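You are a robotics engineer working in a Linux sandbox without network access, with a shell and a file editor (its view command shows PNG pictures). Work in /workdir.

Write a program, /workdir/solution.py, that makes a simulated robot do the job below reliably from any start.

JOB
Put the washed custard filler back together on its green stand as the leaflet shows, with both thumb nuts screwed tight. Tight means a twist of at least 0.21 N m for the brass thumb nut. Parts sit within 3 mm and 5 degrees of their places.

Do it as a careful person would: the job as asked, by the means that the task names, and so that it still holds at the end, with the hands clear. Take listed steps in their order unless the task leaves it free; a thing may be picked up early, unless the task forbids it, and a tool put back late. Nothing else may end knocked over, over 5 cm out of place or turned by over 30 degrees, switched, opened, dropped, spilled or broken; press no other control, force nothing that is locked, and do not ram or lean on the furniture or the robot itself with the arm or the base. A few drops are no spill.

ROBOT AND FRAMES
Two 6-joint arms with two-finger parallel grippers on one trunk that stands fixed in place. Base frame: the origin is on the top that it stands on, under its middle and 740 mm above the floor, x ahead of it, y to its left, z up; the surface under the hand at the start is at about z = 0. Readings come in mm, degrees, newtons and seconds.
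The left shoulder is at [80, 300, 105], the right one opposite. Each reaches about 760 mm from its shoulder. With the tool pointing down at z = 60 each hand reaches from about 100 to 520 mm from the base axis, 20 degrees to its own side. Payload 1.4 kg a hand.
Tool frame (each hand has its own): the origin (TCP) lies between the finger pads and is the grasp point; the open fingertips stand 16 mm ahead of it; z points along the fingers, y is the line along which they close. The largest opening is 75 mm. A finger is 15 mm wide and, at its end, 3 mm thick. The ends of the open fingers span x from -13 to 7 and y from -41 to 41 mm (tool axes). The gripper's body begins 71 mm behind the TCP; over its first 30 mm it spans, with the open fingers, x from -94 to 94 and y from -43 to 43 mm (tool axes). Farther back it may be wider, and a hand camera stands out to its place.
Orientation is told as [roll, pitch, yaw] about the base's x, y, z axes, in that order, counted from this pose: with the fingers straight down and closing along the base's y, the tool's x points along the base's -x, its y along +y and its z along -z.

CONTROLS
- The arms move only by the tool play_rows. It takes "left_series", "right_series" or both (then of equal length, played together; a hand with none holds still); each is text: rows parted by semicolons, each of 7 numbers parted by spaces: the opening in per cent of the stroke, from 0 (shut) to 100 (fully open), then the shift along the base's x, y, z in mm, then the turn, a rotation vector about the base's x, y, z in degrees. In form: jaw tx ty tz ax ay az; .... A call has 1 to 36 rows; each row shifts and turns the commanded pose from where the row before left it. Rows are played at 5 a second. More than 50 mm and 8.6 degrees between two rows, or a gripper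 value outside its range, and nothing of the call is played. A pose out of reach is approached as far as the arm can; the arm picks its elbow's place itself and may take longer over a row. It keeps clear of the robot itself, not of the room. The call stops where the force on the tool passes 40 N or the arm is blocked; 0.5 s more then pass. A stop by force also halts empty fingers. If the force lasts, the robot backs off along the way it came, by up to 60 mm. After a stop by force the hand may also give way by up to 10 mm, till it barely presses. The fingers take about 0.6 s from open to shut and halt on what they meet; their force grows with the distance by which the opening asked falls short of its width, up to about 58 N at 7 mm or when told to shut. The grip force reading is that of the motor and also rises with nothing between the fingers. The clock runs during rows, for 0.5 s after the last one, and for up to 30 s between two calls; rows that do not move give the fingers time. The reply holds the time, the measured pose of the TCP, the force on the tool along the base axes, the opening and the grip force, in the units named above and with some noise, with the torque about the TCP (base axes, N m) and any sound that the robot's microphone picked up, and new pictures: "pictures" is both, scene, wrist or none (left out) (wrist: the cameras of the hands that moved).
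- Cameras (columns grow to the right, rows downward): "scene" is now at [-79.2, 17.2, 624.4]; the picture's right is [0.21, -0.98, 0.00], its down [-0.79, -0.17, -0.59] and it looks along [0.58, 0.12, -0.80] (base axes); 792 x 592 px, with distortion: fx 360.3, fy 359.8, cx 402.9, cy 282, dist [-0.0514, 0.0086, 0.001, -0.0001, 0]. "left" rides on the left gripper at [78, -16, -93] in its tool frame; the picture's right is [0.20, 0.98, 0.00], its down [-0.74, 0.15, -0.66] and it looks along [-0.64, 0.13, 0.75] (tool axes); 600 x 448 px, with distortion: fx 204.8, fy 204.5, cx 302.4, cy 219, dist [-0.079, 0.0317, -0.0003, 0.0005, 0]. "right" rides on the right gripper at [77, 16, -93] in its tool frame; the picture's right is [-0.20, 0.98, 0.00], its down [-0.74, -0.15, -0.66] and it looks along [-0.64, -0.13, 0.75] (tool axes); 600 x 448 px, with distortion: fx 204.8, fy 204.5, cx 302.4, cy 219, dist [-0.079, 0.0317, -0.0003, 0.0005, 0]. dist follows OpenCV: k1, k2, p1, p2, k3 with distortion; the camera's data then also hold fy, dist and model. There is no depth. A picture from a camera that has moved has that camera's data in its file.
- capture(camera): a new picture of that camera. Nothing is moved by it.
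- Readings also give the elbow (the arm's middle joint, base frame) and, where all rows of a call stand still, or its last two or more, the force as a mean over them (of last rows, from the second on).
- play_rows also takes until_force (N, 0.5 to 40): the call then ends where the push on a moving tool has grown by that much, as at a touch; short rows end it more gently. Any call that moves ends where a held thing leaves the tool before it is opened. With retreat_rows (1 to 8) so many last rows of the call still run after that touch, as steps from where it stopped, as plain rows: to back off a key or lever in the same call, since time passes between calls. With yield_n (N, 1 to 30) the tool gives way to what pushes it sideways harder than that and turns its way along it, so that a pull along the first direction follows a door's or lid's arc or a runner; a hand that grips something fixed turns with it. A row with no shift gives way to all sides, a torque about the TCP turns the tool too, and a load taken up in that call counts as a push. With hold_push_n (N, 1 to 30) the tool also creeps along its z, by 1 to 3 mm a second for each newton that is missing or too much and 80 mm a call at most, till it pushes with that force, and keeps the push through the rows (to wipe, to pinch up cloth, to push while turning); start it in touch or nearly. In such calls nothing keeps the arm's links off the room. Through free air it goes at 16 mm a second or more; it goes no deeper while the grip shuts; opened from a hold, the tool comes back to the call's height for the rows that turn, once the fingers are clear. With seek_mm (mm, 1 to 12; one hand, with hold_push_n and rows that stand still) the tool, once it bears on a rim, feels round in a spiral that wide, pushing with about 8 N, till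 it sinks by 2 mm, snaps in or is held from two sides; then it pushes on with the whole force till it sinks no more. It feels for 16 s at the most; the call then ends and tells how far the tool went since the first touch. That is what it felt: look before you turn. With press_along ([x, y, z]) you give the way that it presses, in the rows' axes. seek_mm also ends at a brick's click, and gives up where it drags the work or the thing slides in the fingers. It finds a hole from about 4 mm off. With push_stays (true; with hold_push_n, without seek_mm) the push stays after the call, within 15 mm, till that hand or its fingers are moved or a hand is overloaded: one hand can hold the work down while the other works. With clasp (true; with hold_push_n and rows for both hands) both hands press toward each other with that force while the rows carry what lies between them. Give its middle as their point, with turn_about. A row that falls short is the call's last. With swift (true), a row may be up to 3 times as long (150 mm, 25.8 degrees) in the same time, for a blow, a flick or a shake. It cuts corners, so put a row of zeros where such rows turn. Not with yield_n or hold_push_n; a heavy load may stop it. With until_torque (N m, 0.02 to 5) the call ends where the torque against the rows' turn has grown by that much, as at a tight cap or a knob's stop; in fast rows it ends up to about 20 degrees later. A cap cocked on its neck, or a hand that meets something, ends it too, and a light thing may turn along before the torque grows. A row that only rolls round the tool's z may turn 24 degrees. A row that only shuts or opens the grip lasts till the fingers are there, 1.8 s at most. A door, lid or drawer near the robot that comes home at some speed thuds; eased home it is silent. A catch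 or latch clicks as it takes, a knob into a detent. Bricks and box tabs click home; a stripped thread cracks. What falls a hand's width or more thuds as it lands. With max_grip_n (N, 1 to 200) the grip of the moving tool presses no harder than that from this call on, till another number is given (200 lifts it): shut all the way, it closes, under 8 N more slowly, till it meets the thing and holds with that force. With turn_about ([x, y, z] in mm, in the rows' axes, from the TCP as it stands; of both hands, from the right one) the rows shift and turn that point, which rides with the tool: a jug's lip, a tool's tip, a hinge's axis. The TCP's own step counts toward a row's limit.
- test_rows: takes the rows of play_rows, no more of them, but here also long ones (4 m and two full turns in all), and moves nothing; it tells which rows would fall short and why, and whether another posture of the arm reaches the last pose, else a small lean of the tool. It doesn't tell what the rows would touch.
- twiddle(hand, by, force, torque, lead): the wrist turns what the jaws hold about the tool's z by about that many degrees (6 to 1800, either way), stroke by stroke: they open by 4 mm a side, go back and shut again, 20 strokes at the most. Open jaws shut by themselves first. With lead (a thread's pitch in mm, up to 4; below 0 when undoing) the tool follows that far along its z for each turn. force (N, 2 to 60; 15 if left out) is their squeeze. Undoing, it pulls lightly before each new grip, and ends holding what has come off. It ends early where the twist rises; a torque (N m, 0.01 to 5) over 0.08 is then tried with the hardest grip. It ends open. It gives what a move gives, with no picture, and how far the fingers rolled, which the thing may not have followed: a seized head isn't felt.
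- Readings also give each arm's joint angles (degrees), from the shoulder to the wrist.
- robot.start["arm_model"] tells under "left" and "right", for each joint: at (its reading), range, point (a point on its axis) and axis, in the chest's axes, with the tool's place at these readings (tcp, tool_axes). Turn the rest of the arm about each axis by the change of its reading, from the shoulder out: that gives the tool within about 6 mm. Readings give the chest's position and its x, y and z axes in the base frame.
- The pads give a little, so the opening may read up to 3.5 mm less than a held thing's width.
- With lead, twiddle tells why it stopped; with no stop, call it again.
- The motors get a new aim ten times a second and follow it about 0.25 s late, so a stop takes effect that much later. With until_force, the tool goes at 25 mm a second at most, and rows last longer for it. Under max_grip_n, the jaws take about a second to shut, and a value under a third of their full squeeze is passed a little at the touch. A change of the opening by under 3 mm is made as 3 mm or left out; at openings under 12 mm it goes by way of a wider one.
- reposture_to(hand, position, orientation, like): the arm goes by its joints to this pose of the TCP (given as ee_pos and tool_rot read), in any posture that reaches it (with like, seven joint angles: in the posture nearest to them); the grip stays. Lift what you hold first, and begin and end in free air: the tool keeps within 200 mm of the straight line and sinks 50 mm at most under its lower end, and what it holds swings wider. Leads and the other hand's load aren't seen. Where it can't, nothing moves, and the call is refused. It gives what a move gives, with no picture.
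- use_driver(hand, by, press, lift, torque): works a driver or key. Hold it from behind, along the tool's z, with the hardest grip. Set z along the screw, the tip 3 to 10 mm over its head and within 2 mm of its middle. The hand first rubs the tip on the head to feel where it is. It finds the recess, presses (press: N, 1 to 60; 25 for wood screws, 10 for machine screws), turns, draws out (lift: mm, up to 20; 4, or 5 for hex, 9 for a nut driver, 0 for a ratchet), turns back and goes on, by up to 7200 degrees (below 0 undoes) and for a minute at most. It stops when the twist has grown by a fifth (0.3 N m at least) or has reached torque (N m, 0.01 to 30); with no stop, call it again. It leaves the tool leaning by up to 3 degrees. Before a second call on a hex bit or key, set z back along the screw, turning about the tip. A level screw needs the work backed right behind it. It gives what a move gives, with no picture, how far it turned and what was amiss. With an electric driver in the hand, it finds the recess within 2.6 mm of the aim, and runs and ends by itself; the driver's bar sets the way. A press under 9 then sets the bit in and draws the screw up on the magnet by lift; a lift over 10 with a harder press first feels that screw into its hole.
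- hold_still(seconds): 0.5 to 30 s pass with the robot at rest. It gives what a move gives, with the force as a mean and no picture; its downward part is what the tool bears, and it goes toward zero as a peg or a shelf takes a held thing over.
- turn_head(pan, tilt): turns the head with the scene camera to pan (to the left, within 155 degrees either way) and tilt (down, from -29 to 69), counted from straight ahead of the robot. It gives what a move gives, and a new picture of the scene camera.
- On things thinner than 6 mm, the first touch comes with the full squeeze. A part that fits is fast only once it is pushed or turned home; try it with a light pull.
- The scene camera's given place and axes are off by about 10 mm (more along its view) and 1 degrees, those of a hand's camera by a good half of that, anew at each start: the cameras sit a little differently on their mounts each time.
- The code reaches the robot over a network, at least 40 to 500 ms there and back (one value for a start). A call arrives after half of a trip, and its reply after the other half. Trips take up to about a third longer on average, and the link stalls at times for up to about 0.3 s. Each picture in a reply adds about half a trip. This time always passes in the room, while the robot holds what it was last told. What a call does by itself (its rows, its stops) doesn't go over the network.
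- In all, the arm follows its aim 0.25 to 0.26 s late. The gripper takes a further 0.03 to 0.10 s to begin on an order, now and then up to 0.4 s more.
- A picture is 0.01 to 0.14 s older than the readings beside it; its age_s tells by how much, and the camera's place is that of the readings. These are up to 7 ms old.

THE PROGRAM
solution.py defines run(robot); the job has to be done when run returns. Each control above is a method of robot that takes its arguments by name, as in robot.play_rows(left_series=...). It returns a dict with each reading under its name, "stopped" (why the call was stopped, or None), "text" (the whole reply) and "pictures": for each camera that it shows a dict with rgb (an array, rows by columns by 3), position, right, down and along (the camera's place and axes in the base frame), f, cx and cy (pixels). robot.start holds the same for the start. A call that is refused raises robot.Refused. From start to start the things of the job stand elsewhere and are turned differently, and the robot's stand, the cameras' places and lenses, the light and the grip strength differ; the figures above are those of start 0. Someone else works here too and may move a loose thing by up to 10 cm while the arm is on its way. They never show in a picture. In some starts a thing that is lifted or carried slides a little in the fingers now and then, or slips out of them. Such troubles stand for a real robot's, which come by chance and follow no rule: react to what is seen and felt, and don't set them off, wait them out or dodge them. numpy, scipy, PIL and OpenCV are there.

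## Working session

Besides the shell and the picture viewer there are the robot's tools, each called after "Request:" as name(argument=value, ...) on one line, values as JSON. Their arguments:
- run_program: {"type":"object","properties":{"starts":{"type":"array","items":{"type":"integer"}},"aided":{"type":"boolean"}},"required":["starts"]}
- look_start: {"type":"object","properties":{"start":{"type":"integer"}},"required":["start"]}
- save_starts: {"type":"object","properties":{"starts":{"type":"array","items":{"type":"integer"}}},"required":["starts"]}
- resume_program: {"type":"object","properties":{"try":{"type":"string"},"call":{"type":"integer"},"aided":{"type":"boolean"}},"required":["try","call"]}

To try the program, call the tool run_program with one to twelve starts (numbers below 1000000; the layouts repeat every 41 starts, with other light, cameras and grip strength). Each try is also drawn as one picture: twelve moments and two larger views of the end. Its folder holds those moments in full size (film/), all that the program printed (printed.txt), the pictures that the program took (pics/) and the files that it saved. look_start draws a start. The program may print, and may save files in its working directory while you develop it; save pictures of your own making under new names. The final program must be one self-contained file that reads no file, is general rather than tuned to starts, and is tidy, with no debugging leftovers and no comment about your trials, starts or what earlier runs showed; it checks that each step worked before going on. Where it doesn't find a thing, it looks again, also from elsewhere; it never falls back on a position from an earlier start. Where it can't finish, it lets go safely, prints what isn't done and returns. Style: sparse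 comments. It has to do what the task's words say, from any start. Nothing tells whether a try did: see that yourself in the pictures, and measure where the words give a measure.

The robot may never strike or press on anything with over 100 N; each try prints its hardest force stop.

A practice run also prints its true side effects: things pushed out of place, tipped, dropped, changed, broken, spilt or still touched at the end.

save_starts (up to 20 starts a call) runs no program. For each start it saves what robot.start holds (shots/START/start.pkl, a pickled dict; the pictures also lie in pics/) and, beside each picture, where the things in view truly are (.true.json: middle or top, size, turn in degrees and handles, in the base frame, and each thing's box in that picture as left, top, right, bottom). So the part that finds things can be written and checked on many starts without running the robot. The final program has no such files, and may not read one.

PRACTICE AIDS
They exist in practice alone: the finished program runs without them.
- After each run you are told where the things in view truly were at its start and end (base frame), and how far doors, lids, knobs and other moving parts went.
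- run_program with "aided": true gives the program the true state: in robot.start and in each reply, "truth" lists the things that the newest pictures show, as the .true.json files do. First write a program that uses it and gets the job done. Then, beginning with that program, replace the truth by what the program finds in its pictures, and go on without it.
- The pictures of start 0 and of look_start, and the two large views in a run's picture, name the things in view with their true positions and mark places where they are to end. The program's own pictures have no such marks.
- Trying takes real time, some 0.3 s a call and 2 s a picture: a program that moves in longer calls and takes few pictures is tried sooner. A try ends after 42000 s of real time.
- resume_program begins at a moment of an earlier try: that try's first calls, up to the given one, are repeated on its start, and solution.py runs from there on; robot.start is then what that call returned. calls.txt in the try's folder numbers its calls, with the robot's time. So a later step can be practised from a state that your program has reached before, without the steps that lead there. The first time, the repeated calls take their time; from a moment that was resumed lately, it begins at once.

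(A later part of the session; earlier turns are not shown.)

```bash
cd /workdir && sed -n 1,330p src/p7*.py
```

```text
# ---------------------------------------------------------------- moving and looking

class Lost(Trouble):
    pass


class Worker:
    """Takes the arms through free air, one at a time, and finds things."""

    def __init__(self, robot):
        self.robot, self.world = robot, World(robot)
        self.arms, self.calibration = self.world.arms, self.world.calibration

    def holds(self, arm):
        return arm.held is not None and abs(arm.opening + 1.5 - width(arm.held.kind, arm.grip)) < 6

    def check_hold(self, arm):
        if arm.held and not self.holds(arm):
            raise Lost(f'the {arm.held.kind} is not in the fingers')

    def move(self, arm, path, **options):
        ran = arm.follow(path, **options)
        self.check_hold(arm)
        if not ran:
            raise Trouble(f'the {arm.name} arm was stopped: {arm.reply["stopped"] or "it fell short"}')

    def travel(self, arm, goal, margin=25., **options):
        if not arm.room(goal) > -3:
            raise Trouble('a place is out of reach')
        arm.trim[:] = 0
        if abs(goal - arm.angles()).max() > .3:
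            planner = max((Planner(self.world, arm, guard=guard) for guard in (ROOMY, SNUG)),
                          key=lambda option: min(option.gap(q, arm.span(), 4) for q in (arm.angles(), goal)))
            self.move(arm, arm.swing(planner.route(goal, margin)), **options)

    def slide(self, arm, M, step=8., **options):
        self.move(arm, arm.straight(arm.tool(), M, step), **options)

    def hover(self, arm, M, tolerance):
        self.travel(arm, arm.run_up(arm.eased(shifted(M, 6 * UP), 2 * LEAN))[0], 15)
        arm.settle(arm.eased(M, 2 * LEAN), tolerance, tries=2, picture=True)

    def rise(self, arm, height, kind=None, **options):
        for up in np.linspace(height, 5, 5):
            M = arm.eased(shifted(arm.tool(), up * UP), LEAN + up / 6, PAD, kind in STRIPS)
            if arm.room(arm.solve(M)) > -1:
                arm.shift(M, 6, **options)
                break
        self.check_hold(arm)

    def park(self, arm):
        if not parked(arm):
            self.travel(arm, PARK)

    def take_turn(self, arm):
        self.park(self.arms[arm is self.arms[0]])

    def overview(self, pan=8, tilt=53):
        reply = self.robot.turn_head(pan=pan, tilt=tilt)
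        for arm in self.arms:
            arm.read(reply)
        return self.world.scene_view(reply['pictures']['scene'])

    def look(self, arm):
        view = self.world.wrist_view(arm)
        view.gauged = self.world.gauge(view)
        return view

    def peek(self, arm, points, earlier, margin=25., **options):
        """Looks at the points from a new side."""
        self.take_turn(arm)
        earlier.append(Planner(self.world, arm).vantage(points, earlier, margin + 5, **options))
        self.travel(arm, earlier[-1], margin, picture=True)
        return self.look(arm)

    def outlooks(self, near):
        """Views of the table from more and more places, those near a point first."""
        for arm in self.arms:
            if not parked(arm):
                yield self.look(arm)
                self.park(arm)
        for pan, tilt in (8, 53), (40, 58), (-25, 58):
            yield self.overview(pan, tilt)
        regions = [(130, 500), (130, 100), (130, -450), *product((300, 500), (520, 300, 80, -140, -360))]
        for x, y in sorted(regions, key=lambda region: length(region - near[:2])):
            try:
                yield self.peek(self.arms[y < 0], box((x - 90, x, x + 90), (y - 100, y, y + 100), [15]), [], 35,
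                                distances=(220, 400))
            except Trouble as trouble:
                print(trouble)

    def seek(self, enough):
        """Looks for missing parts till enough of them are known."""
        world = self.world
        if not enough():
            near = [part.middle() for part in world.parts if part.doubted] or [np.array([200, 500])]
            for view in self.outlooks(near[-1]):
                world.scan(view)
                if enough():
                    break
        return enough()

    def survey(self):
        """Finds the stand, gauges both arms on it, and then finds the parts."""
        world = self.world
        for arm in self.arms:
            world.gauge_gripper(arm)
        world.find_stand(world.scene_view(self.robot.start['pictures']['scene']))
        for arm in self.arms:
            self.move(arm, arm.swing([arm.angles(), arm.angles() - [0, 30, 0, 0, 0, 0], PARK]))
        for pan in 8, 30, -15:
            view = self.overview(pan)
            if world.has_stand and world.gauge(view) or world.find_stand(view):
                break
        else:
            raise Trouble('the stand is not to be seen')
        world.find_leaflet(view)
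        world.scan(view)
        points = apply(self.calibration.stand(), [*box((-55, 55), (-140, 0, 140), [8]), *box([0], STUDS, (SHELF, STUD_TOP))])
        views = []
        for arm in self.arms:
            tried, good = [], 0
            while good < 5 and len(tried) < 9:
                try:
                    views.append(self.peek(arm, points, tried, 45 if good < 2 else 25))
                    good += views[-1].gauged
                except Trouble as trouble:
                    print(trouble)
                    tried.append(arm.angles())
            self.park(arm)
        world.parts, world.fixtures = [], {}
        view = self.overview()
        world.gauge(view)
        world.find_leaflet(view)
        world.scan(view)
        for view in views:
            world.review(view)
            world.scan(view)
        self.seek(lambda: not world.missing())


# ---------------------------------------------------------------- the job

STEPS = {'gasket': (0,), 'nozzle': STATIONS, 'valve': STATIONS, 'barrel': STATIONS, 'plate': (0,), 'nut': STUDS,
         'piston': STATIONS, 'bar': (0,)}
GUIDES = {'gasket': STUDS, 'plate': STUDS, 'bar': STATIONS}
PUSH_FITS = ('nozzle', 'piston', 'bar')
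FORCES = {'piston': 30, 'bar': 16}
GIVE = .19
TWIST = .5


class Screwer:
    """Turns a nut that sits on its stud, stroke by stroke."""

    OPEN = FITS['nut'].width + 14

    def __init__(self, job, nut):
        self.job, self.nut = job, nut
        seat = job.calibration.stand() @ pose([0, nut.seat[1, 3], CLAMPED])
        plans = [(arm, *plan_strokes(job.world, arm, nut, seat)) for arm in job.arms]
        self.arm, self.sweep, self.tilt, self.yaw = max(plans, key=lambda p: p[1] and p[1] + 35 * (not parked(p[0])))
        if not self.sweep:
            raise Trouble('a nut cannot be turned')
        arm = self.arm
        job.take_turn(arm)
        arm.jaw = self.OPEN
        job.hover(arm, self.at(0, 20), 1.2)
        job.look(arm)
        arm.shift(self.at(0), 3)

    def at(self, angle, higher=0.):
        _, y, z = self.nut.seat[:3, 3]
        place = pose([0, y, max(z - PITCH * angle / 360, CLAMPED) + higher])
        return self.job.calibration.stand() @ place @ holding('nut', self.yaw - angle, self.tilt)

    def arc(self, start, end, step=7):
        t = np.linspace(0, 1, int(abs(end - start) / step) + 2)[1:]
        angles = start + (end - start) * (t + t * t * (3 - 2 * t)) / 2
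        return self.arm.solve(np.array([self.at(angle) for angle in angles]))

    def angle(self):
        return max(-offset(self.arm.tool(), self.at(0))[5], 0)

    def grip(self, force):
        """Opens, turns back and takes the nut anew."""
        arm = self.arm
        if not arm.jaw:
            self.job.move(arm, self.arc(self.angle(), 0, 12), still=2, jaw=self.OPEN, swift=True)
        arm.play(still=1, jaw=0, max_grip_n=force)
        if abs(arm.opening + 1.5 - FITS['nut'].width) > 5:
            self.leave()
            raise Trouble('the nut is not between the fingers')

    def count(self):
        angle = self.angle()
        self.nut.seat = shifted(self.nut.seat, -PITCH * angle / 360 * UP)
        return angle

    def run_down(self, lowest):
        """Turns lightly till the nut is so low or bears; tells whether it bears."""
        arm, bears = self.arm, False
        while not bears and self.nut.seat[2, 3] > lowest + .08:
            self.grip(25)
            end = min(self.sweep, (self.nut.seat[2, 3] - lowest) / PITCH * 360)
            if self.nut.seat[2, 3] > CLAMPED + .8:
                arm.play(arm.aims(self.arc(0, end, 12), 1), 1, swift=True)
            else:
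                arm.play(arm.aims(self.arc(0, end, 6), 1), 1, until_torque=.15)
            bears = 'torque' in str(arm.reply['stopped']) or arm.moment[2] > .22 or self.angle() < end / 4
            if bears:
                arm.relax()
            self.count()
        return bears

    def tighten(self):
        """Turns with the full grip till the twist is reached; returns how far that took."""
        arm, turned = self.arm, 0.
        while turned < 720:
            self.grip(200)
            aim, twist, most = 0., 0., 0.
            while aim < self.sweep and twist < TWIST and twist > most - .15:
                aim += 2 if twist > .2 else 5
                arm.play(arm.aims(self.arc(aim - 1, aim), 1), 1)
                twist = arm.moment[2]
                most = max(most, twist)
            arm.relax()
            turned += max(self.count(), 1)
            if most > .8 * TWIST:
                return turned
            turned += 30
        raise Trouble('a nut does not come tight')

    def leave(self):
        """Lets go and makes sure that the nut stands as low as its turns say."""
        job, nut = self.job, self.nut
        self.arm.set_jaw(self.OPEN)
        job.calibration.loosen(.4, .15)
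        job.rise(self.arm, 26, picture=True)
        seat, counted = pose([0, nut.seat[1, 3], CLAMPED]), nut.seat[2, 3] - CLAMPED
        proud = job.on_seat(self.arm, nut, seat)
        if proud is None:
            job.world.doubt(nut)
            raise Trouble('the nut is not on its stud')
        if proud > max(counted, 0) + 2.5:
            nut.seat = shifted(seat, min(proud, FITS['nut'].seat - CLAMPED) * UP)
            raise Trouble('the nut has not gone down as far as it was turned')


class Job(Worker):
    def __init__(self, robot):
        super().__init__(robot)
        self.clamped = False

    def placed(self, kind):
        return [part for part in self.world.parts if part.kind == kind and part.home]

    def free(self, kind):
        taken = [part.seat[1, 3] for part in self.placed(kind)]
        return [y for y in STEPS[kind] if y not in taken]

    def loose(self, kind):
        return [part for part in self.world.parts if part.kind == kind and part.seat is None and not part.doubted]

    def goal(self, kind, y):
        """The poses in which a part can be let go at a station, and how far it comes down onto them."""
        fit = FITS[kind]
        return self.calibration.stand() @ settings(kind, pose([0, y, fit.release])), fit.entry - fit.release + 12

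    def above(self, arm, M, height):
        """Joint angles that put the tool over M at a height, leaned or shifted outward as far as that takes."""
        planner, outward = Planner(self.world, arm), arm.outward(M[:3, 3])
        for out, more, higher in product((0, 25, 50, 75), range(0, 50, 5), (0, 25, 60, -25)):
            over = shifted(M, (height + higher - M[2, 3]) * UP + out * outward)
            q = arm.solve(arm.leaned(over[None], more, PAD, False)[0])
            if arm.room(q) > 0 and planner.gap(q, arm.jaw) > 8:
                return q
        raise Trouble('no room over the place')

    def sight(self, arm, part, sigma):
        view = self.look(arm)
        if not (self.world.refine(view, part, sigma) or self.world.refine(view, part, 14)):
            self.world.ghosts.append((part.kind, part.middle()))
            self.world.doubt(part)
            raise Trouble(f'the {part.kind} is not where it was')
        return view

    def choose_grasp(self, arm, part, places, rise):
        for _ in range(16):
            grasp = plan_move(self.world, part, places, rise, [arm])[2]
            if grasp is None:
                break
            part.failed.append(grasp)
            arm.jaw = width(part.kind, inverse(grasp) @ part.pose) + 18
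            roomy = Planner(self.world, arm, [part]).crowding(grasp, arm.jaw, 40, part.kind) < np.inf
            if roomy or arm.allowed([arm.eased(shifted(grasp, 40 * UP), 2 * LEAN), grasp], arm.jaw):
                return grasp
        raise Trouble(f'the {part.kind} cannot be taken as planned')

    def pick(self, part, places, rise):
        """Takes a loose part so that it can be brought to one of the places; returns the arm."""
        world, kind = self.world, part.kind
        _, arm, grasp = plan_move(world, part, places, rise)
        self.take_turn(arm)
        arm.jaw = FITS[kind].width + 18
        part.failed.append(grasp)
        self.travel(arm, self.above(arm, grasp, max(125, grasp[2, 3] + part.over(grasp) + 45)), picture=True)
        part.failed.pop()
        view = self.sight(arm, part, 8)
        world.review(view)
        world.scan(view)
        grasp = self.choose_grasp(arm, part, places, rise)
        hold = inverse(part.pose) @ grasp
        self.hover(arm, shifted(grasp, (part.over(grasp) + 15) * UP), 1.8)
        self.sight(arm, part, 2)
        if length(offset(part.pose @ hold, grasp)) > 12:
            part.failed.pop()
            raise Trouble(f'the {kind} has shifted')
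        grasp = part.pose @ hold
        self.slide(arm, shifted(grasp, 6 * UP), 5, still=0)
        arm.settle(grasp, 1.1)
        arm.set_jaw(0, FITS[kind].squeeze)
        arm.held, arm.grip, part.arm = part, inverse(arm.tool()) @ part.pose, arm
        arm.grip[1, 3] -= apply(arm.grip @ hold, PAD)[1]
        arm.taken, part.origin = arm.grip, part.pose
        self.check_hold(arm)
        foot = part.origin[2, 3]
        self.rise(arm, 40 if foot < 60 else max(FITS[kind].entry + 12 - foot, 25), kind)
```

```bash
cd /workdir && sed -n 331,650p src/p7*.py
```

```text
        part.failed = []
        return arm

    def release(self, arm):
        part = arm.held
        part.pose = arm.tool() @ arm.grip
        arm.relax()
        arm.set_jaw(width(part.kind, arm.grip) + 12)
        part.arm = arm.held = None
        self.calibration.loosen(.4, .15)
        if sideways(arm.tool()):
            arm.shift(arm.tool() @ BACK, 6)
        self.rise(arm, max(part.over(arm.tool()), 0) + 22, part.kind, picture=True)

    def put_down(self, arm, choices):
        """Sets the held part down at the first of these places that its grip allows."""
        part, planner = arm.held, Planner(self.world, arm)
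        for stops in choices:
            k = planner.setting(part.kind, arm.grip, stops, 40)[1]
            if k is not None:
                M = stops[k] @ inverse(arm.grip)
                self.hover(arm, shifted(M, 28 * UP), 1.)
                arm.shift(shifted(M, -2 * UP), 3)
                self.release(arm)
                part.pose, part.seen_from = stops[k], np.inf
                return
        raise Trouble(f'no place to put the {part.kind} down')

    def set_aside(self, arm):
        self.put_down(arm, chain(rests(self.world, arm.held), [arm.held.origin[None]]))

    def relay(self, part, y):
        """Moves a part to where it can be taken in a way that suits its place."""
        for stops in rests(self.world, part):
            if plan_move(self.world, part, stops, 40)[1] and onward(self.world, part, stops, *self.goal(part.kind, y)):
                arm = self.pick(part, stops, 40)
                return self.put_down(arm, chain([stops], rests(self.world, part)))
        part.failed = []
        self.world.doubt(part)
        raise Trouble(f'no way to bring the {part.kind}')

    def aimed(self, arm, place, height):
        """The tool's pose that holds the part over a place on the stand with its foot at a height."""
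        M = self.calibration.stand() @ shifted(place, (height - place[2, 3]) * UP) @ inverse(arm.grip)
        return arm.eased(M, LEAN + 2, arm.grip[:3, 3], arm.held.kind in STRIPS)

    def foot(self, arm):
        return inverse(self.calibration.stand()) @ arm.tool() @ arm.grip

    def inspect(self, arm):
        """Checks the held part, and measures it if the last move took a picture."""
        self.check_hold(arm)
        if arm.name in arm.reply.get('pictures', {}):
            self.world.weigh(self.look(arm), arm)

    def arrive(self, arm, seat):
        """Brings the held part over its seat. A strip would hide the stand, so it stops beside it first."""
        kind, planner = arm.held.kind, Planner(self.world, arm)
        height = max(FITS[kind].entry + 14, 124)
        if kind in STRIPS:
            stops = [arm.solve(self.aimed(arm, shifted(seat, [x, 0, 0]), height)) for x in (-65, 65)]
            stops = [q for q in stops if arm.room(q) > 1 and planner.gap(q, arm.span()) > 15]
            for q in sorted(stops, key=lambda q: length(q - arm.angles())):
                self.travel(arm, q, picture=True)
                self.inspect(arm)
        self.travel(arm, arm.solve(self.aimed(arm, seat, height)), picture=True)
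        self.inspect(arm)

    def enter(self, arm, seat, depth=7.5):
        """Starts the held part on its guides and returns where they are, or None. Each miss makes the
        places near it less likely, and the next try goes to the likeliest."""
        kind = arm.held.kind
        fit, guides = FITS[kind], box([0], GUIDES.get(kind, [0]), [0])
        asides = RNG.normal(0, [1, 1, 0, 0, 0, .25], (200, 6)) * (1 + fit.catch) / 2
        asides = np.vstack([np.zeros(6), asides, -asides])
        spots = np.array([apply(nudge(seat, d), guides)[:, :2] for d in asides])
        hits, odds = np.exp(-(length(spots[:, None] - spots).max(2) / fit.catch) ** 2), np.ones(len(asides))
        place = seat
        for _ in range(14):
            over = self.aimed(arm, place, fit.entry + 5)
            arm.settle(over, .8 + fit.catch / 3, 2)
            path = [*arm.approach(over), *arm.straight(over, self.aimed(arm, place, fit.entry - depth), 2)]
            arm.play(arm.aims(path), 1, picture=kind in STRIPS)
            self.inspect(arm)
            at = apply(self.foot(arm), guides)
            inside, near = at[:, 2] < fit.entry - 3, length(spots - at[:, :2]) < fit.catch
            odds *= np.where((near | ~inside).all(1), 1, .15)
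            if inside.all():
                return nudge(seat, odds @ asides / odds.sum())
            odds *= np.where(near.all(1), .3, 1)
            place = nudge(seat, asides[(hits @ odds).argmax()])
            self.rise(arm, fit.entry + 7 - at[:, 2].min(), kind, picture=True)
            self.inspect(arm)
        return None

    def lower(self, arm, place):
        """Lowers the held part on its guides, swaying it where it passes the threads or sticks."""
        kind, stalls = arm.held.kind, 0
        height, threaded = FITS[kind].release, GUIDES.get(kind) == STUDS
        z = self.foot(arm)[2, 3]
        while z > height + 1.5 and stalls < (5 if threaded else 2):
            if stalls or threaded and z > THREAD_END - 4:
                goal, start = max(z - 10, height - 2), RNG.uniform(0, 360)
                tools = [self.aimed(arm, shifted(place, 2.5 * np.sin(6 * np.pi * t) * about(2, start + 180 * t)[0]),
                                    z + t * (goal - z)) for t in np.linspace(0, 1, 25)[1:]]
                arm.play(arm.aims(arm.solve(np.array(tools))), 1, picture=threaded)
                self.inspect(arm)
            else:
                goal = max(z - 18, height)
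                arm.shift(self.aimed(arm, place, goal), 3)
            before, z = z, self.foot(arm)[2, 3]
            stalls = stalls + 1 if z > (before + goal) / 2 else 0

    def push(self, arm, home, most):
        """Pushes down to the tool pose home, harder while nothing gives; tells whether it got there."""
        force = 4
        left = arm.tool()[2, 3] - home[2, 3]
        while force <= most:
            path = arm.solve(np.array([shifted(home, max(left - ahead, 0) * UP) for ahead in (2, 3, 4)]))
            arm.play(arm.aims(path, [force - 2, force - 1, force]), 1)
            before, left = left, arm.tool()[2, 3] - home[2, 3] + GIVE * max(force - 10, 0)
            if left > before - 1:
                if left < (1.2 if force > 8 else 0):
                    return True
                force += 4
        return False

    def press(self, part, seat):
        """Pushes a part home, gripped so that it stays straight; returns the arm. A piston that is nearly
        down is pushed by its collar instead, which also sets it upright."""
        kind, proud, opening = part.kind, part.seat[2, 3] - seat[2, 3], FITS[part.kind].width + 12
        options = [(cost, M) for cost, tools in grasps(Part(kind, self.calibration.stand() @ seat)) for M in tools]
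        costs, tools = map(np.array, zip(*options))
        for arm in sorted(self.arms, key=parked):
            k = Planner(self.world, arm, [part], PARK).best(tools, opening, proud + 15, kind, 2 * costs)[1]
            if k is not None:
                break
        else:
            raise Trouble(f'the {kind} cannot be pressed')
        self.take_turn(arm)
        arm.jaw, home = opening, shifted(tools[k], 1.5 * UP)
        grasp = shifted(home, proud * UP)
        self.hover(arm, shifted(grasp, (part.over(grasp) + 10) * UP), 2)
        arm.settle(grasp, 1.)
        if kind == 'piston' and proud < 5:
            self.push(arm, shifted(home, -8 * UP), 24)
        else:
            arm.set_jaw(0)
            self.push(arm, home, 36)
        arm.relax()
        arm.set_jaw(opening)
        self.rise(arm, part.over(grasp) + proud + 15, kind, picture=True)
        return arm

    def on_seat(self, arm, part, seat):
        """How far the part stands above its seat, by up to three looks; None if it is not there."""
        view, tried, heights = self.look(arm), [arm.angles()], []
        while True:
            found = self.world.seated(view, part, seat, FITS[part.kind].entry + 3 - seat[2, 3])
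            heights += [] if found is None else [found[2, 3] - seat[2, 3]]
            if heights and (heights[-1] < 2 or heights[-1] > 4 and part.kind in PUSH_FITS) or len(tried) == 3:
                return min(heights, default=None)
            view = self.peek(arm, apply(self.calibration.stand() @ seat, part.shape.corners), tried, 15,
                             distances=(130, 220))

    def verify(self, arm, part):
        """Makes sure that a part which was let go at its station is home."""
        seat = shifted(part.seat, (FITS[part.kind].seat - part.seat[2, 3]) * UP)
        for presses in range(3):
            proud = self.on_seat(arm, part, seat)
            if proud is None:
                self.world.doubt(part)
                raise Trouble(f'the {part.kind} is not in its place')
            if proud < (2 if part.kind in PUSH_FITS and not presses else 2.8):
                part.seat, part.home = seat, True
                return
            part.seat = shifted(seat, proud * UP)
            if part.kind not in PUSH_FITS:
                part.pose, part.seat = self.calibration.stand() @ part.seat, None
                break
            arm = self.press(part, seat)
        raise Trouble(f'the {part.kind} is not right down')

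    def insert(self, arm, seat):
        """Takes the held part down its guides; tells whether the fingers may open."""
        kind = arm.held.kind
        fit = FITS[kind]
        try:
            place = self.enter(arm, seat)
            if place is None:
                return False
            if kind in FORCES:
                self.push(arm, self.aimed(arm, place, fit.seat), FORCES[kind])
            else:
                self.lower(arm, place)
        except Lost as lost:
            print(lost)
            return True
        return kind != 'bar' or self.foot(arm)[2, 3] < fit.entry - 9

    def mount(self, arm, stations):
        """Puts the held part on the first of the stations that its grip allows."""
        part, kind = arm.held, arm.held.kind
        for y in stations:
            k = Planner(self.world, arm).setting(kind, arm.grip, *self.goal(kind, y))[1]
            if k is not None:
                break
        else:
            return self.set_aside(arm)
        seat = settings(kind, pose([0, y, FITS[kind].seat]))[k]
        self.arrive(arm, seat)
        if not self.insert(arm, seat):
            self.rise(arm, 20, kind)
            self.set_aside(arm)
            for piston in self.placed('piston') * (kind == 'bar'):
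                self.press(piston, piston.seat)
            raise Trouble(f'the {kind} does not go in')
        part.seat = seat
        self.release(arm)
        self.verify(arm, part)

    def install(self, kind):
        """Does the next thing that brings a part of this kind nearer its place."""
        world, free = self.world, self.free(kind)
        for arm in self.arms:
            if arm.held:
                return self.mount(arm, free)
        for part in world.parts:
            if part.seat is not None and not part.home:
                return self.verify(min(self.arms, key=parked), part)
        if not self.seek(lambda: self.loose(kind)):
            raise Trouble(f'a {kind} is not to be found')
        loose = self.loose(kind)
        costs = {(part, y): plan_move(world, part, *self.goal(kind, y))[0] for part in loose for y in free}
        order = min(permutations(free), key=lambda ys: sum(min(costs[pair], 200) for pair in zip(loose, ys)))
        part, y = min(zip(loose, order), key=costs.get)
        if costs[part, y] == np.inf:
            return self.relay(part, y)
        self.mount(self.pick(part, *self.goal(kind, y)), [y, *free])

    def clamp(self):
        """Screws both nuts down evenly, since one alone would tip the plate, and tightens them in turn."""
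        nuts = self.placed('nut')
        for nut, lowest in zip(nuts, (CLAMPED + .4, CLAMPED - 2)):
            screwer = Screwer(self, nut)
            screwer.run_down(lowest)
            screwer.leave()
        for count in range(8):
            screwer = Screwer(self, nuts[count % 2])
            turned = screwer.tighten()
            screwer.leave()
            if count > 1 and turned < 15:
                self.clamped = True
                return
        raise Trouble('the nuts keep turning')

    def recover(self):
        """Frees the hands after something went wrong."""
        for arm in self.arms:
            if not parked(arm):
                arm.relax()
                if arm.held and not self.holds(arm):
                    part = arm.held
                    self.release(arm)
                    self.world.doubt(part)
                    continue
                if not arm.held and arm.jaw < arm.opening - 3:
                    arm.set_jaw(min(arm.opening + 14, 75))
                if Planner(self.world, arm).gap(arm.angles(), arm.opening) < 12:
                    self.rise(arm, 35, arm.held and arm.held.kind)

    def persist(self, action, done, tries):
        troubled = False
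        for _ in range(tries):
            try:
                if troubled:
                    self.recover()
                troubled = False
                action()
            except (Trouble, self.robot.Refused) as trouble:
                print(trouble)
                troubled = True
            if done():
                return
        raise Trouble('too many tries have failed')

    def fill(self, kind):
        def advance():
            return self.install(kind) if self.free(kind) else self.clamp()

        self.persist(advance, lambda: not self.free(kind) and (self.clamped or kind != 'nut'), 8 + 3 * len(STEPS[kind]))

    def withdraw(self):
        for arm in self.arms:
            if arm.held:
                self.put_down(arm, chain([arm.held.origin[None]], rests(self.world, arm.held)))
            self.park(arm)

    def undone(self):
        left = [f'{len(self.free(kind))} x {kind} not in place' for kind in STEPS if self.free(kind)]
        return left + ['nuts not tight'] * (not self.clamped)


def run(robot):
    job = Job(robot)
    try:
        job.survey()
        for kind in STEPS:
            job.fill(kind)
    except (Trouble, robot.Refused) as trouble:
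        print('Giving up:', trouble)
    try:
        job.persist(job.withdraw, lambda: all(map(parked, job.arms)), 3)
    except Trouble:
        print('Not done: the hands are not clear')
    print('Not done: ' + ', '.join(job.undone()) if job.undone() else 'The filler is together and both nuts are tight.')
```

```bash
cd /workdir && cat src/p4*.py
```

```text
# ---------------------------------------------------------------- calibration

class Calibration:
    """Kalman filter over each arm's joint offsets, their drift, backlash, camera mount and base, over the
    scene camera's mount, and over the stand's pose."""

    SCENE, STAND = slice(60, 66), slice(66, 72)
    DRIFT = np.array([.04, .12, .12, .12, .06, .06])

    def __init__(self):
        arm = [1.2, 1.2, 1.2, 3, 3, 3, *self.DRIFT, .06, .03, .03, .03, .04, .04,
               5, 3.5, 5.5, .5, .5, .5, 8, 8, 5, .8, .8, .1]
        self.P = spread(*arm, *arm, 10, 10, 15, 1.2, 1.2, 1.2, 40, 40, .1, .03, .03, 8)
        self.x = np.zeros(72)
        for side in SIDES.values():
            self.x[self.block(side, 2)] = .2, .06, .06, .06, .1, .1
        self.origin = pose()

    @staticmethod
    def block(side, k):
        start = 15 * (1 - side) + 6 * k
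        return slice(start, start + 6)

    def error(self, side, pull, x=None):
        fixed, drift, backlash = ((self.x if x is None else x)[self.block(side, k)] for k in range(3))
        return fixed + drift - backlash * pull

    def mount(self, side, x=None):
        return nudge(MOUNTS[side], (self.x if x is None else x)[self.block(side, 3)])

    def base(self, side, x=None):
        foot = pose([60, 300 * side, 0])
        return nudge(foot, (self.x if x is None else x)[self.block(side, 4)]) @ inverse(foot)

    def stand(self, x=None):
        return nudge(self.origin, (self.x if x is None else x)[self.STAND])

    def moved(self, side, degrees):
        keep, block = np.exp(-degrees / 60), self.block(side, 1)
        self.x[block] *= keep
        self.P[block] *= keep
        self.P[:, block] *= keep
        self.P[block, block] += spread(*self.DRIFT) * (1 - keep ** 2)

    def loosen(self, shift, spin):
        self.P[self.STAND, self.STAND] += spread(shift, shift, 0, 0, 0, spin)

    def linearise(self, model, x):
        M = model(x)
        return M, np.transpose([offset(model(x + .01 * e), M) / .01 for e in np.eye(len(x))])

    def measure(self, view, shape, eye, thing, least=.45):
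        """Fits the shape, whose pose is thing(x), in a view from eye(x), and learns from it."""
        view.pose = eye(self.x)

        def model(x):
            return view.pose @ inverse(eye(x)) @ thing(x)

        expected, H = self.linearise(model, self.x)
        floor = spread(.1, .1, .1, .04, .04, .04)
        cov = H @ self.P @ H.T + floor
        wide = np.trace(cov[:3, :3]) > 3 ** 2
        for effort in (1, 3) if wide else (0, 1):
            M = search([view], shape, expected, cov * (1.5 if wide else 9), 900 * effort, 6) if effort else expected
            M, known = fit([view], shape, M, expected, 9 * cov, (4, 3, 2, 2) if effort else (3, 2, 2))
            edge, _, share = quality([view], shape, M)
            miss = offset(M, expected)
            if edge > least and share > .12 and miss @ np.linalg.solve(9 * cov, miss) < 12:
                break
        else:
            return False
        noise = np.linalg.inv(known + np.linalg.inv(9 * cov)) + floor
        x = self.x
        for _ in range(3 if wide else 1):
            predicted, H = self.linearise(model, x) if x is not self.x else (expected, H)
            gain = self.P @ H.T @ np.linalg.inv(H @ self.P @ H.T + noise)
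            x = self.x + gain @ (offset(M, predicted) + H @ (x - self.x))
        self.x, self.P = x, self.P - gain @ H @ self.P
        self.P = (self.P + self.P.T) / 2
        view.pose = eye(self.x)
        return True


# ---------------------------------------------------------------- arms

WEIGHTS = {'plate': 1.5, 'gasket': .5, 'bar': .6}


class Trouble(Exception):
    pass


def row(opening, step):
    return ' '.join(f'{v:.2f}' for v in (opening / .75, *step))


class Arm:
    """Moves in joint space and feeds forward the sag and friction of each joint."""

    SLACK = np.array([.35, 1.05, 1.25, .9, .65, .85])
    STIFFNESS = np.array([1.4, 1.4, 1.4, .17, .17, .087])
    # Degrees without load, and per N m of the arm's own weight.
    SAG = np.array([[0, .06, 0, .13, 0, 0], [0, .04, 0, .59, .38, 0]])
    FRICTION = np.array([[.35, .42, .27, .58, .73, .74], [0, .09, .09, 0, .49, 0]])
    CENTRES = (0, 0, 130), (120, 0, 55), (0, 0, -30), (-44, 0, -110)

    def __init__(self, robot, name, calibration):
        self.robot, self.name, self.side, self.calibration = robot, name, SIDES[name], calibration
        self.jaw, self.held, self.grip, self.taken = 75., None, None, None
        self.trim, self.ways = np.zeros((3, 6)), np.zeros(6, int)
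        self.read(robot.start)
        self.anchor()

    def anchor(self):
        self.aim, self.sent, self.unsure = self.q.copy(), forward(self.side, self.q), 1.5

    def read(self, reply):
        self.reply = reply
        R = Rotation.from_euler('xyz', reply[self.name + '_tool_rot'], degrees=True).as_matrix()
        self.q = joints(self.side, pose(reply[self.name + '_ee_pos'], R @ FLIP))
        self.opening = reply[self.name + '_opening']
        self.force = np.array(reply[self.name + '_ft_force'])
        self.moment = np.array(reply[self.name + '_moment'])

    def pull(self):
        return (self.aim - self.q) / self.SLACK

    def angles(self):
        return self.q + self.calibration.error(self.side, self.pull())

    def tool(self):
        return self.reach(self.angles())

    def reach(self, q):
        return self.calibration.base(self.side) @ forward(self.side, q)

    def solve(self, M):
        return joints(self.side, inverse(self.calibration.base(self.side)) @ M)

    def limits(self):
        shift = self.calibration.error(self.side, 0)
        return Q_MIN + shift, Q_MAX + shift

    def room(self, q):
        low, high = self.limits()
        return np.nan_to_num(np.minimum(q - low, high - q).min(-1), nan=-90)

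    def within(self, q):
        low, high = self.limits()
        return q.clip(low + 2, high - 2)

    def outward(self, X):
        d = (X - [60, 300 * self.side, 0]) * [1, 1, 0]
        return d / length(d)[..., None]

    def leaned(self, tools, angles, pivot, rolled):
        """Tool poses leaned outward about a point of the tool; if rolled, only along the line of the grip."""
        R = tools[:, :3, :3]
        point = tools[:, :3, 3] + R @ pivot
        way = self.outward(point)
        if rolled:
            way = R[:, :, 1] * np.sign((R[:, :, 1] * way).sum(1))[:, None]
        tools = tools.copy()
        tools[:, :3, :3] = turn(np.cross(way, UP) * np.reshape(angles, (-1, 1))) @ R
        tools[:, :3, 3] = point - tools[:, :3, :3] @ pivot
        return tools

    def eased(self, M, most, pivot=PAD, rolled=False):
        """M, leaned as little as it takes to be in reach."""
        angles = np.arange(0, most + .1, .5)
        tools = self.leaned(np.tile(M, (len(angles), 1, 1)), angles, pivot, rolled)
        return tools[self.room(self.solve(tools)).clip(None, 2).argmax()]

    def span(self):
        return self.opening if self.held else self.jaw

    def hand(self, M, opening):
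        return [(fingers(round(opening)), M), (palm(self.side), M), (camera(self.side), M)]

    def bodies(self, q=None, opening=None):
        *frames, M = self.calibration.base(self.side) @ links(self.side, self.angles() if q is None else q)
        return self.hand(M, self.opening if opening is None else opening) + list(zip(LINKS, frames))

    def play(self, aims=(), still=0, jaw=None, picture=False, **options):
        """Sends joint aims as rows, whose shifts count in tenths of a millimetre; tells whether they all ran.
        A new opening of the jaws is reached first."""
        start, ran, stride = self.q, True, 2 if options.get('swift') else 1
        rows, self.jaw = ([], self.jaw) if jaw is None else ([self.aim] * 2, jaw)
        aims = np.clip([self.aim, *aims], Q_MIN, Q_MAX)
        for before, aim in zip(aims, aims[1:]):
            d = offset(forward(self.side, aim), forward(self.side, before)) / stride
            rows.extend(np.linspace(before, aim, int(max(length(d[:3]) / 44, length(d[3:]) / 7.8)) + 2)[1:])
        rows += [aims[-1]] * still
        while rows and ran:
            series, sent = [], self.sent
            for aim in rows[:36]:
                d = offset(forward(self.side, aim), sent)
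                d = np.r_[d[:3].round(1), d[3:].round(2)]
                series.append(row(self.jaw, d))
                sent = nudge(sent, d)
            rows = rows[36:]
            self.read(self.robot.play_rows(**{self.name + '_series': ';'.join(series)}, **options,
                                           pictures='wrist' if picture and not rows else 'none'))
            self.aim, self.sent = aim, sent
            ran = not self.reply['stopped'] and not any('out of reach' in key for key in self.reply)
        if not ran:
            self.anchor()
        self.calibration.moved(self.side, abs(self.q - start).max())
        return ran

    def allowed(self, tools, opening):
        """Whether the robot would take the hand straight through these poses."""
        stops = [self.sent, *(forward(self.side, self.solve(M) - self.calibration.error(self.side, 0)) for M in tools)]
        series = ';'.join(row(opening, offset(b, a)) for a, b in zip(stops, stops[1:]))
        return 'fall short' not in self.robot.test_rows(**{self.name + '_series': series})['text']

    def lag(self, q):
        """Sag and friction of each joint in a posture."""
        heights = [sum(apply(M, X)[2] for M, X in zip(links(self.side, q + .01 * e), self.CENTRES)) for e in np.eye(7, 6)]
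        torque = .981 * np.degrees(np.subtract(heights[:6], heights[6]))
        return self.SAG[0] + self.SAG[1] * torque, self.FRICTION[0] + self.FRICTION[1] * abs(torque)

    def aims(self, path, push=0.):
        """Aims that make the joints follow a path of true angles."""
        path = np.asarray(path)
        steps = np.diff(np.vstack([self.angles(), path]), axis=0)
        ways = np.sign(steps).astype(int) * (abs(steps) > .012)
        for k in range(1, len(ways)):
            ways[k] = np.where(ways[k], ways[k], ways[k - 1])
        sag, friction = np.swapaxes([self.lag(q) for q in path], 0, 1)
        lead = sag + friction * ways + self.trim[ways, range(6)]
        lead += [self.bend(*step) for step in zip(path, np.broadcast_to(push, len(path)))]
        self.ways = ways[-1]
        return path - self.calibration.error(self.side, lead / self.SLACK) + lead

    def bend(self, q, push=0.):
        """How far the aims must lead to carry the load and push down with so many newtons."""
        point, lift = PAD, -push
        if self.held:
            point, lift = apply(self.grip, self.held.shape.centre), lift + WEIGHTS.get(self.held.kind, 0)
        if not lift:
            return np.zeros(6)
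        heights = [apply(forward(self.side, q + .01 * e), point)[2] for e in np.eye(7, 6)]
        return np.degrees(np.subtract(heights[:6], heights[6])) * lift / 10 / self.STIFFNESS

    def follow(self, path, still=1, **options):
        """Follows a path through free air; tells whether the arm got to its end. What it misses by
        corrects the pose that the robot is believed to aim at."""
        if not self.play(self.aims(path), still, **options):
            return False
        miss = offset(forward(self.side, self.angles()), forward(self.side, np.clip(path[-1], *self.limits())))
        if length(miss[:3]) > 16 + 6 * self.unsure:
            return False
        gain = self.unsure / (self.unsure + .8)
        sent = nudge(self.sent, gain * miss)
        if self.room(path[-1]) > 1.5 and np.isfinite(joints(self.side, sent)).all():
            self.sent, self.aim, self.unsure = sent, joints(self.side, sent), (1 - gain) * self.unsure + .003
        return True

    def straight(self, A, B, step):
        d = offset(B, A)
        n = int(max(length(d[:3]), 3 * length(d[3:])) / step) + 1
        path = self.solve(np.array([nudge(A, d * k) for k in np.linspace(0, 1, n + 1)[1:]]))
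        if self.room(path).min() < -3:
            raise Trouble('a straight move is out of reach')
        return path

    def swing(self, stops):
        """A path through joint-space stops that starts and ends gently."""
        stops = np.array(stops)
        cost = [max(*abs(b - a) / 6, length(offset(forward(self.side, b), forward(self.side, a))[:3]) / 32, 1e-3)
                for a, b in zip(stops, stops[1:])]
        along = np.r_[0, np.cumsum(cost)]
        t = np.linspace(0, 1, int(1.3 * along[-1]) + 4)[1:]
        t = (.35 * t + .65 * t * t * (3 - 2 * t)) * along[-1]
        return np.transpose([np.interp(t, along, column) for column in stops.T])

    def run_up(self, M):
        """Joint angles from which every joint comes onto M the way that it goes on downwards."""
        goal = self.solve(M)
        down = self.solve(shifted(M, -5 * UP)) - goal
        return goal - np.where(abs(down) > .05, np.sign(down), 1) * np.maximum(abs(down), .7), goal

    def approach(self, M):
        start, goal = self.run_up(M)
        if not self.room(goal) > -3:
            raise Trouble('a place is out of reach')
        back = np.linspace(self.angles(), start, int(abs(start - self.angles()).max() / 1.5) + 3)[1:]
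        return [*back, *np.linspace(start, goal, 6)]

    def settle(self, M, tolerance, tries=3, picture=False):
        """Brings the pads to M, coming from above, and trims the aims till they land near enough."""
        for _ in range(tries):
            path = self.approach(M)
            if not self.follow(path, picture=picture):
                raise Trouble(f'the {self.name} hand has met something')
            self.trim[self.ways, range(6)] += .6 * (path[-1] - self.angles()).clip(-1, 1)
            miss = apply(self.tool(), PAD) - apply(M, PAD)
            if length(miss[:2]) < tolerance and abs(miss[2]) < 1 + tolerance:
                break

    def set_jaw(self, opening, force=200):
        self.play(still=1 if opening else 3, jaw=opening, max_grip_n=force)

    def picture(self):
        if self.name not in self.reply.get('pictures', {}):
            self.play(still=1, picture=True)
        return self.reply['pictures'][self.name]

    def eye(self):
        """The camera's present pose as a function of the calibration."""
        q, pull, known = self.q, self.pull(), self.calibration
        side = self.side
        return lambda x: known.base(side, x) @ forward(side, q + known.error(side, pull, x)) @ known.mount(side, x)

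    def relax(self):
        """Takes back the part of the aim that presses on something."""
        sag, friction = self.lag(self.q)
        rest = self.q + sag + self.bend(self.q)
        rest += np.clip(self.aim - rest, -friction / 2, friction / 2)
        self.play(np.linspace(self.aim, rest, int(abs(rest - self.aim).max() / 2) + 2)[1:])

    def shift(self, M, step=1.5, still=1, **options):
        """Moves straight to M where something may be touched on the way."""
        return self.play(self.aims(self.straight(self.tool(), M, step)), still, **options)
```

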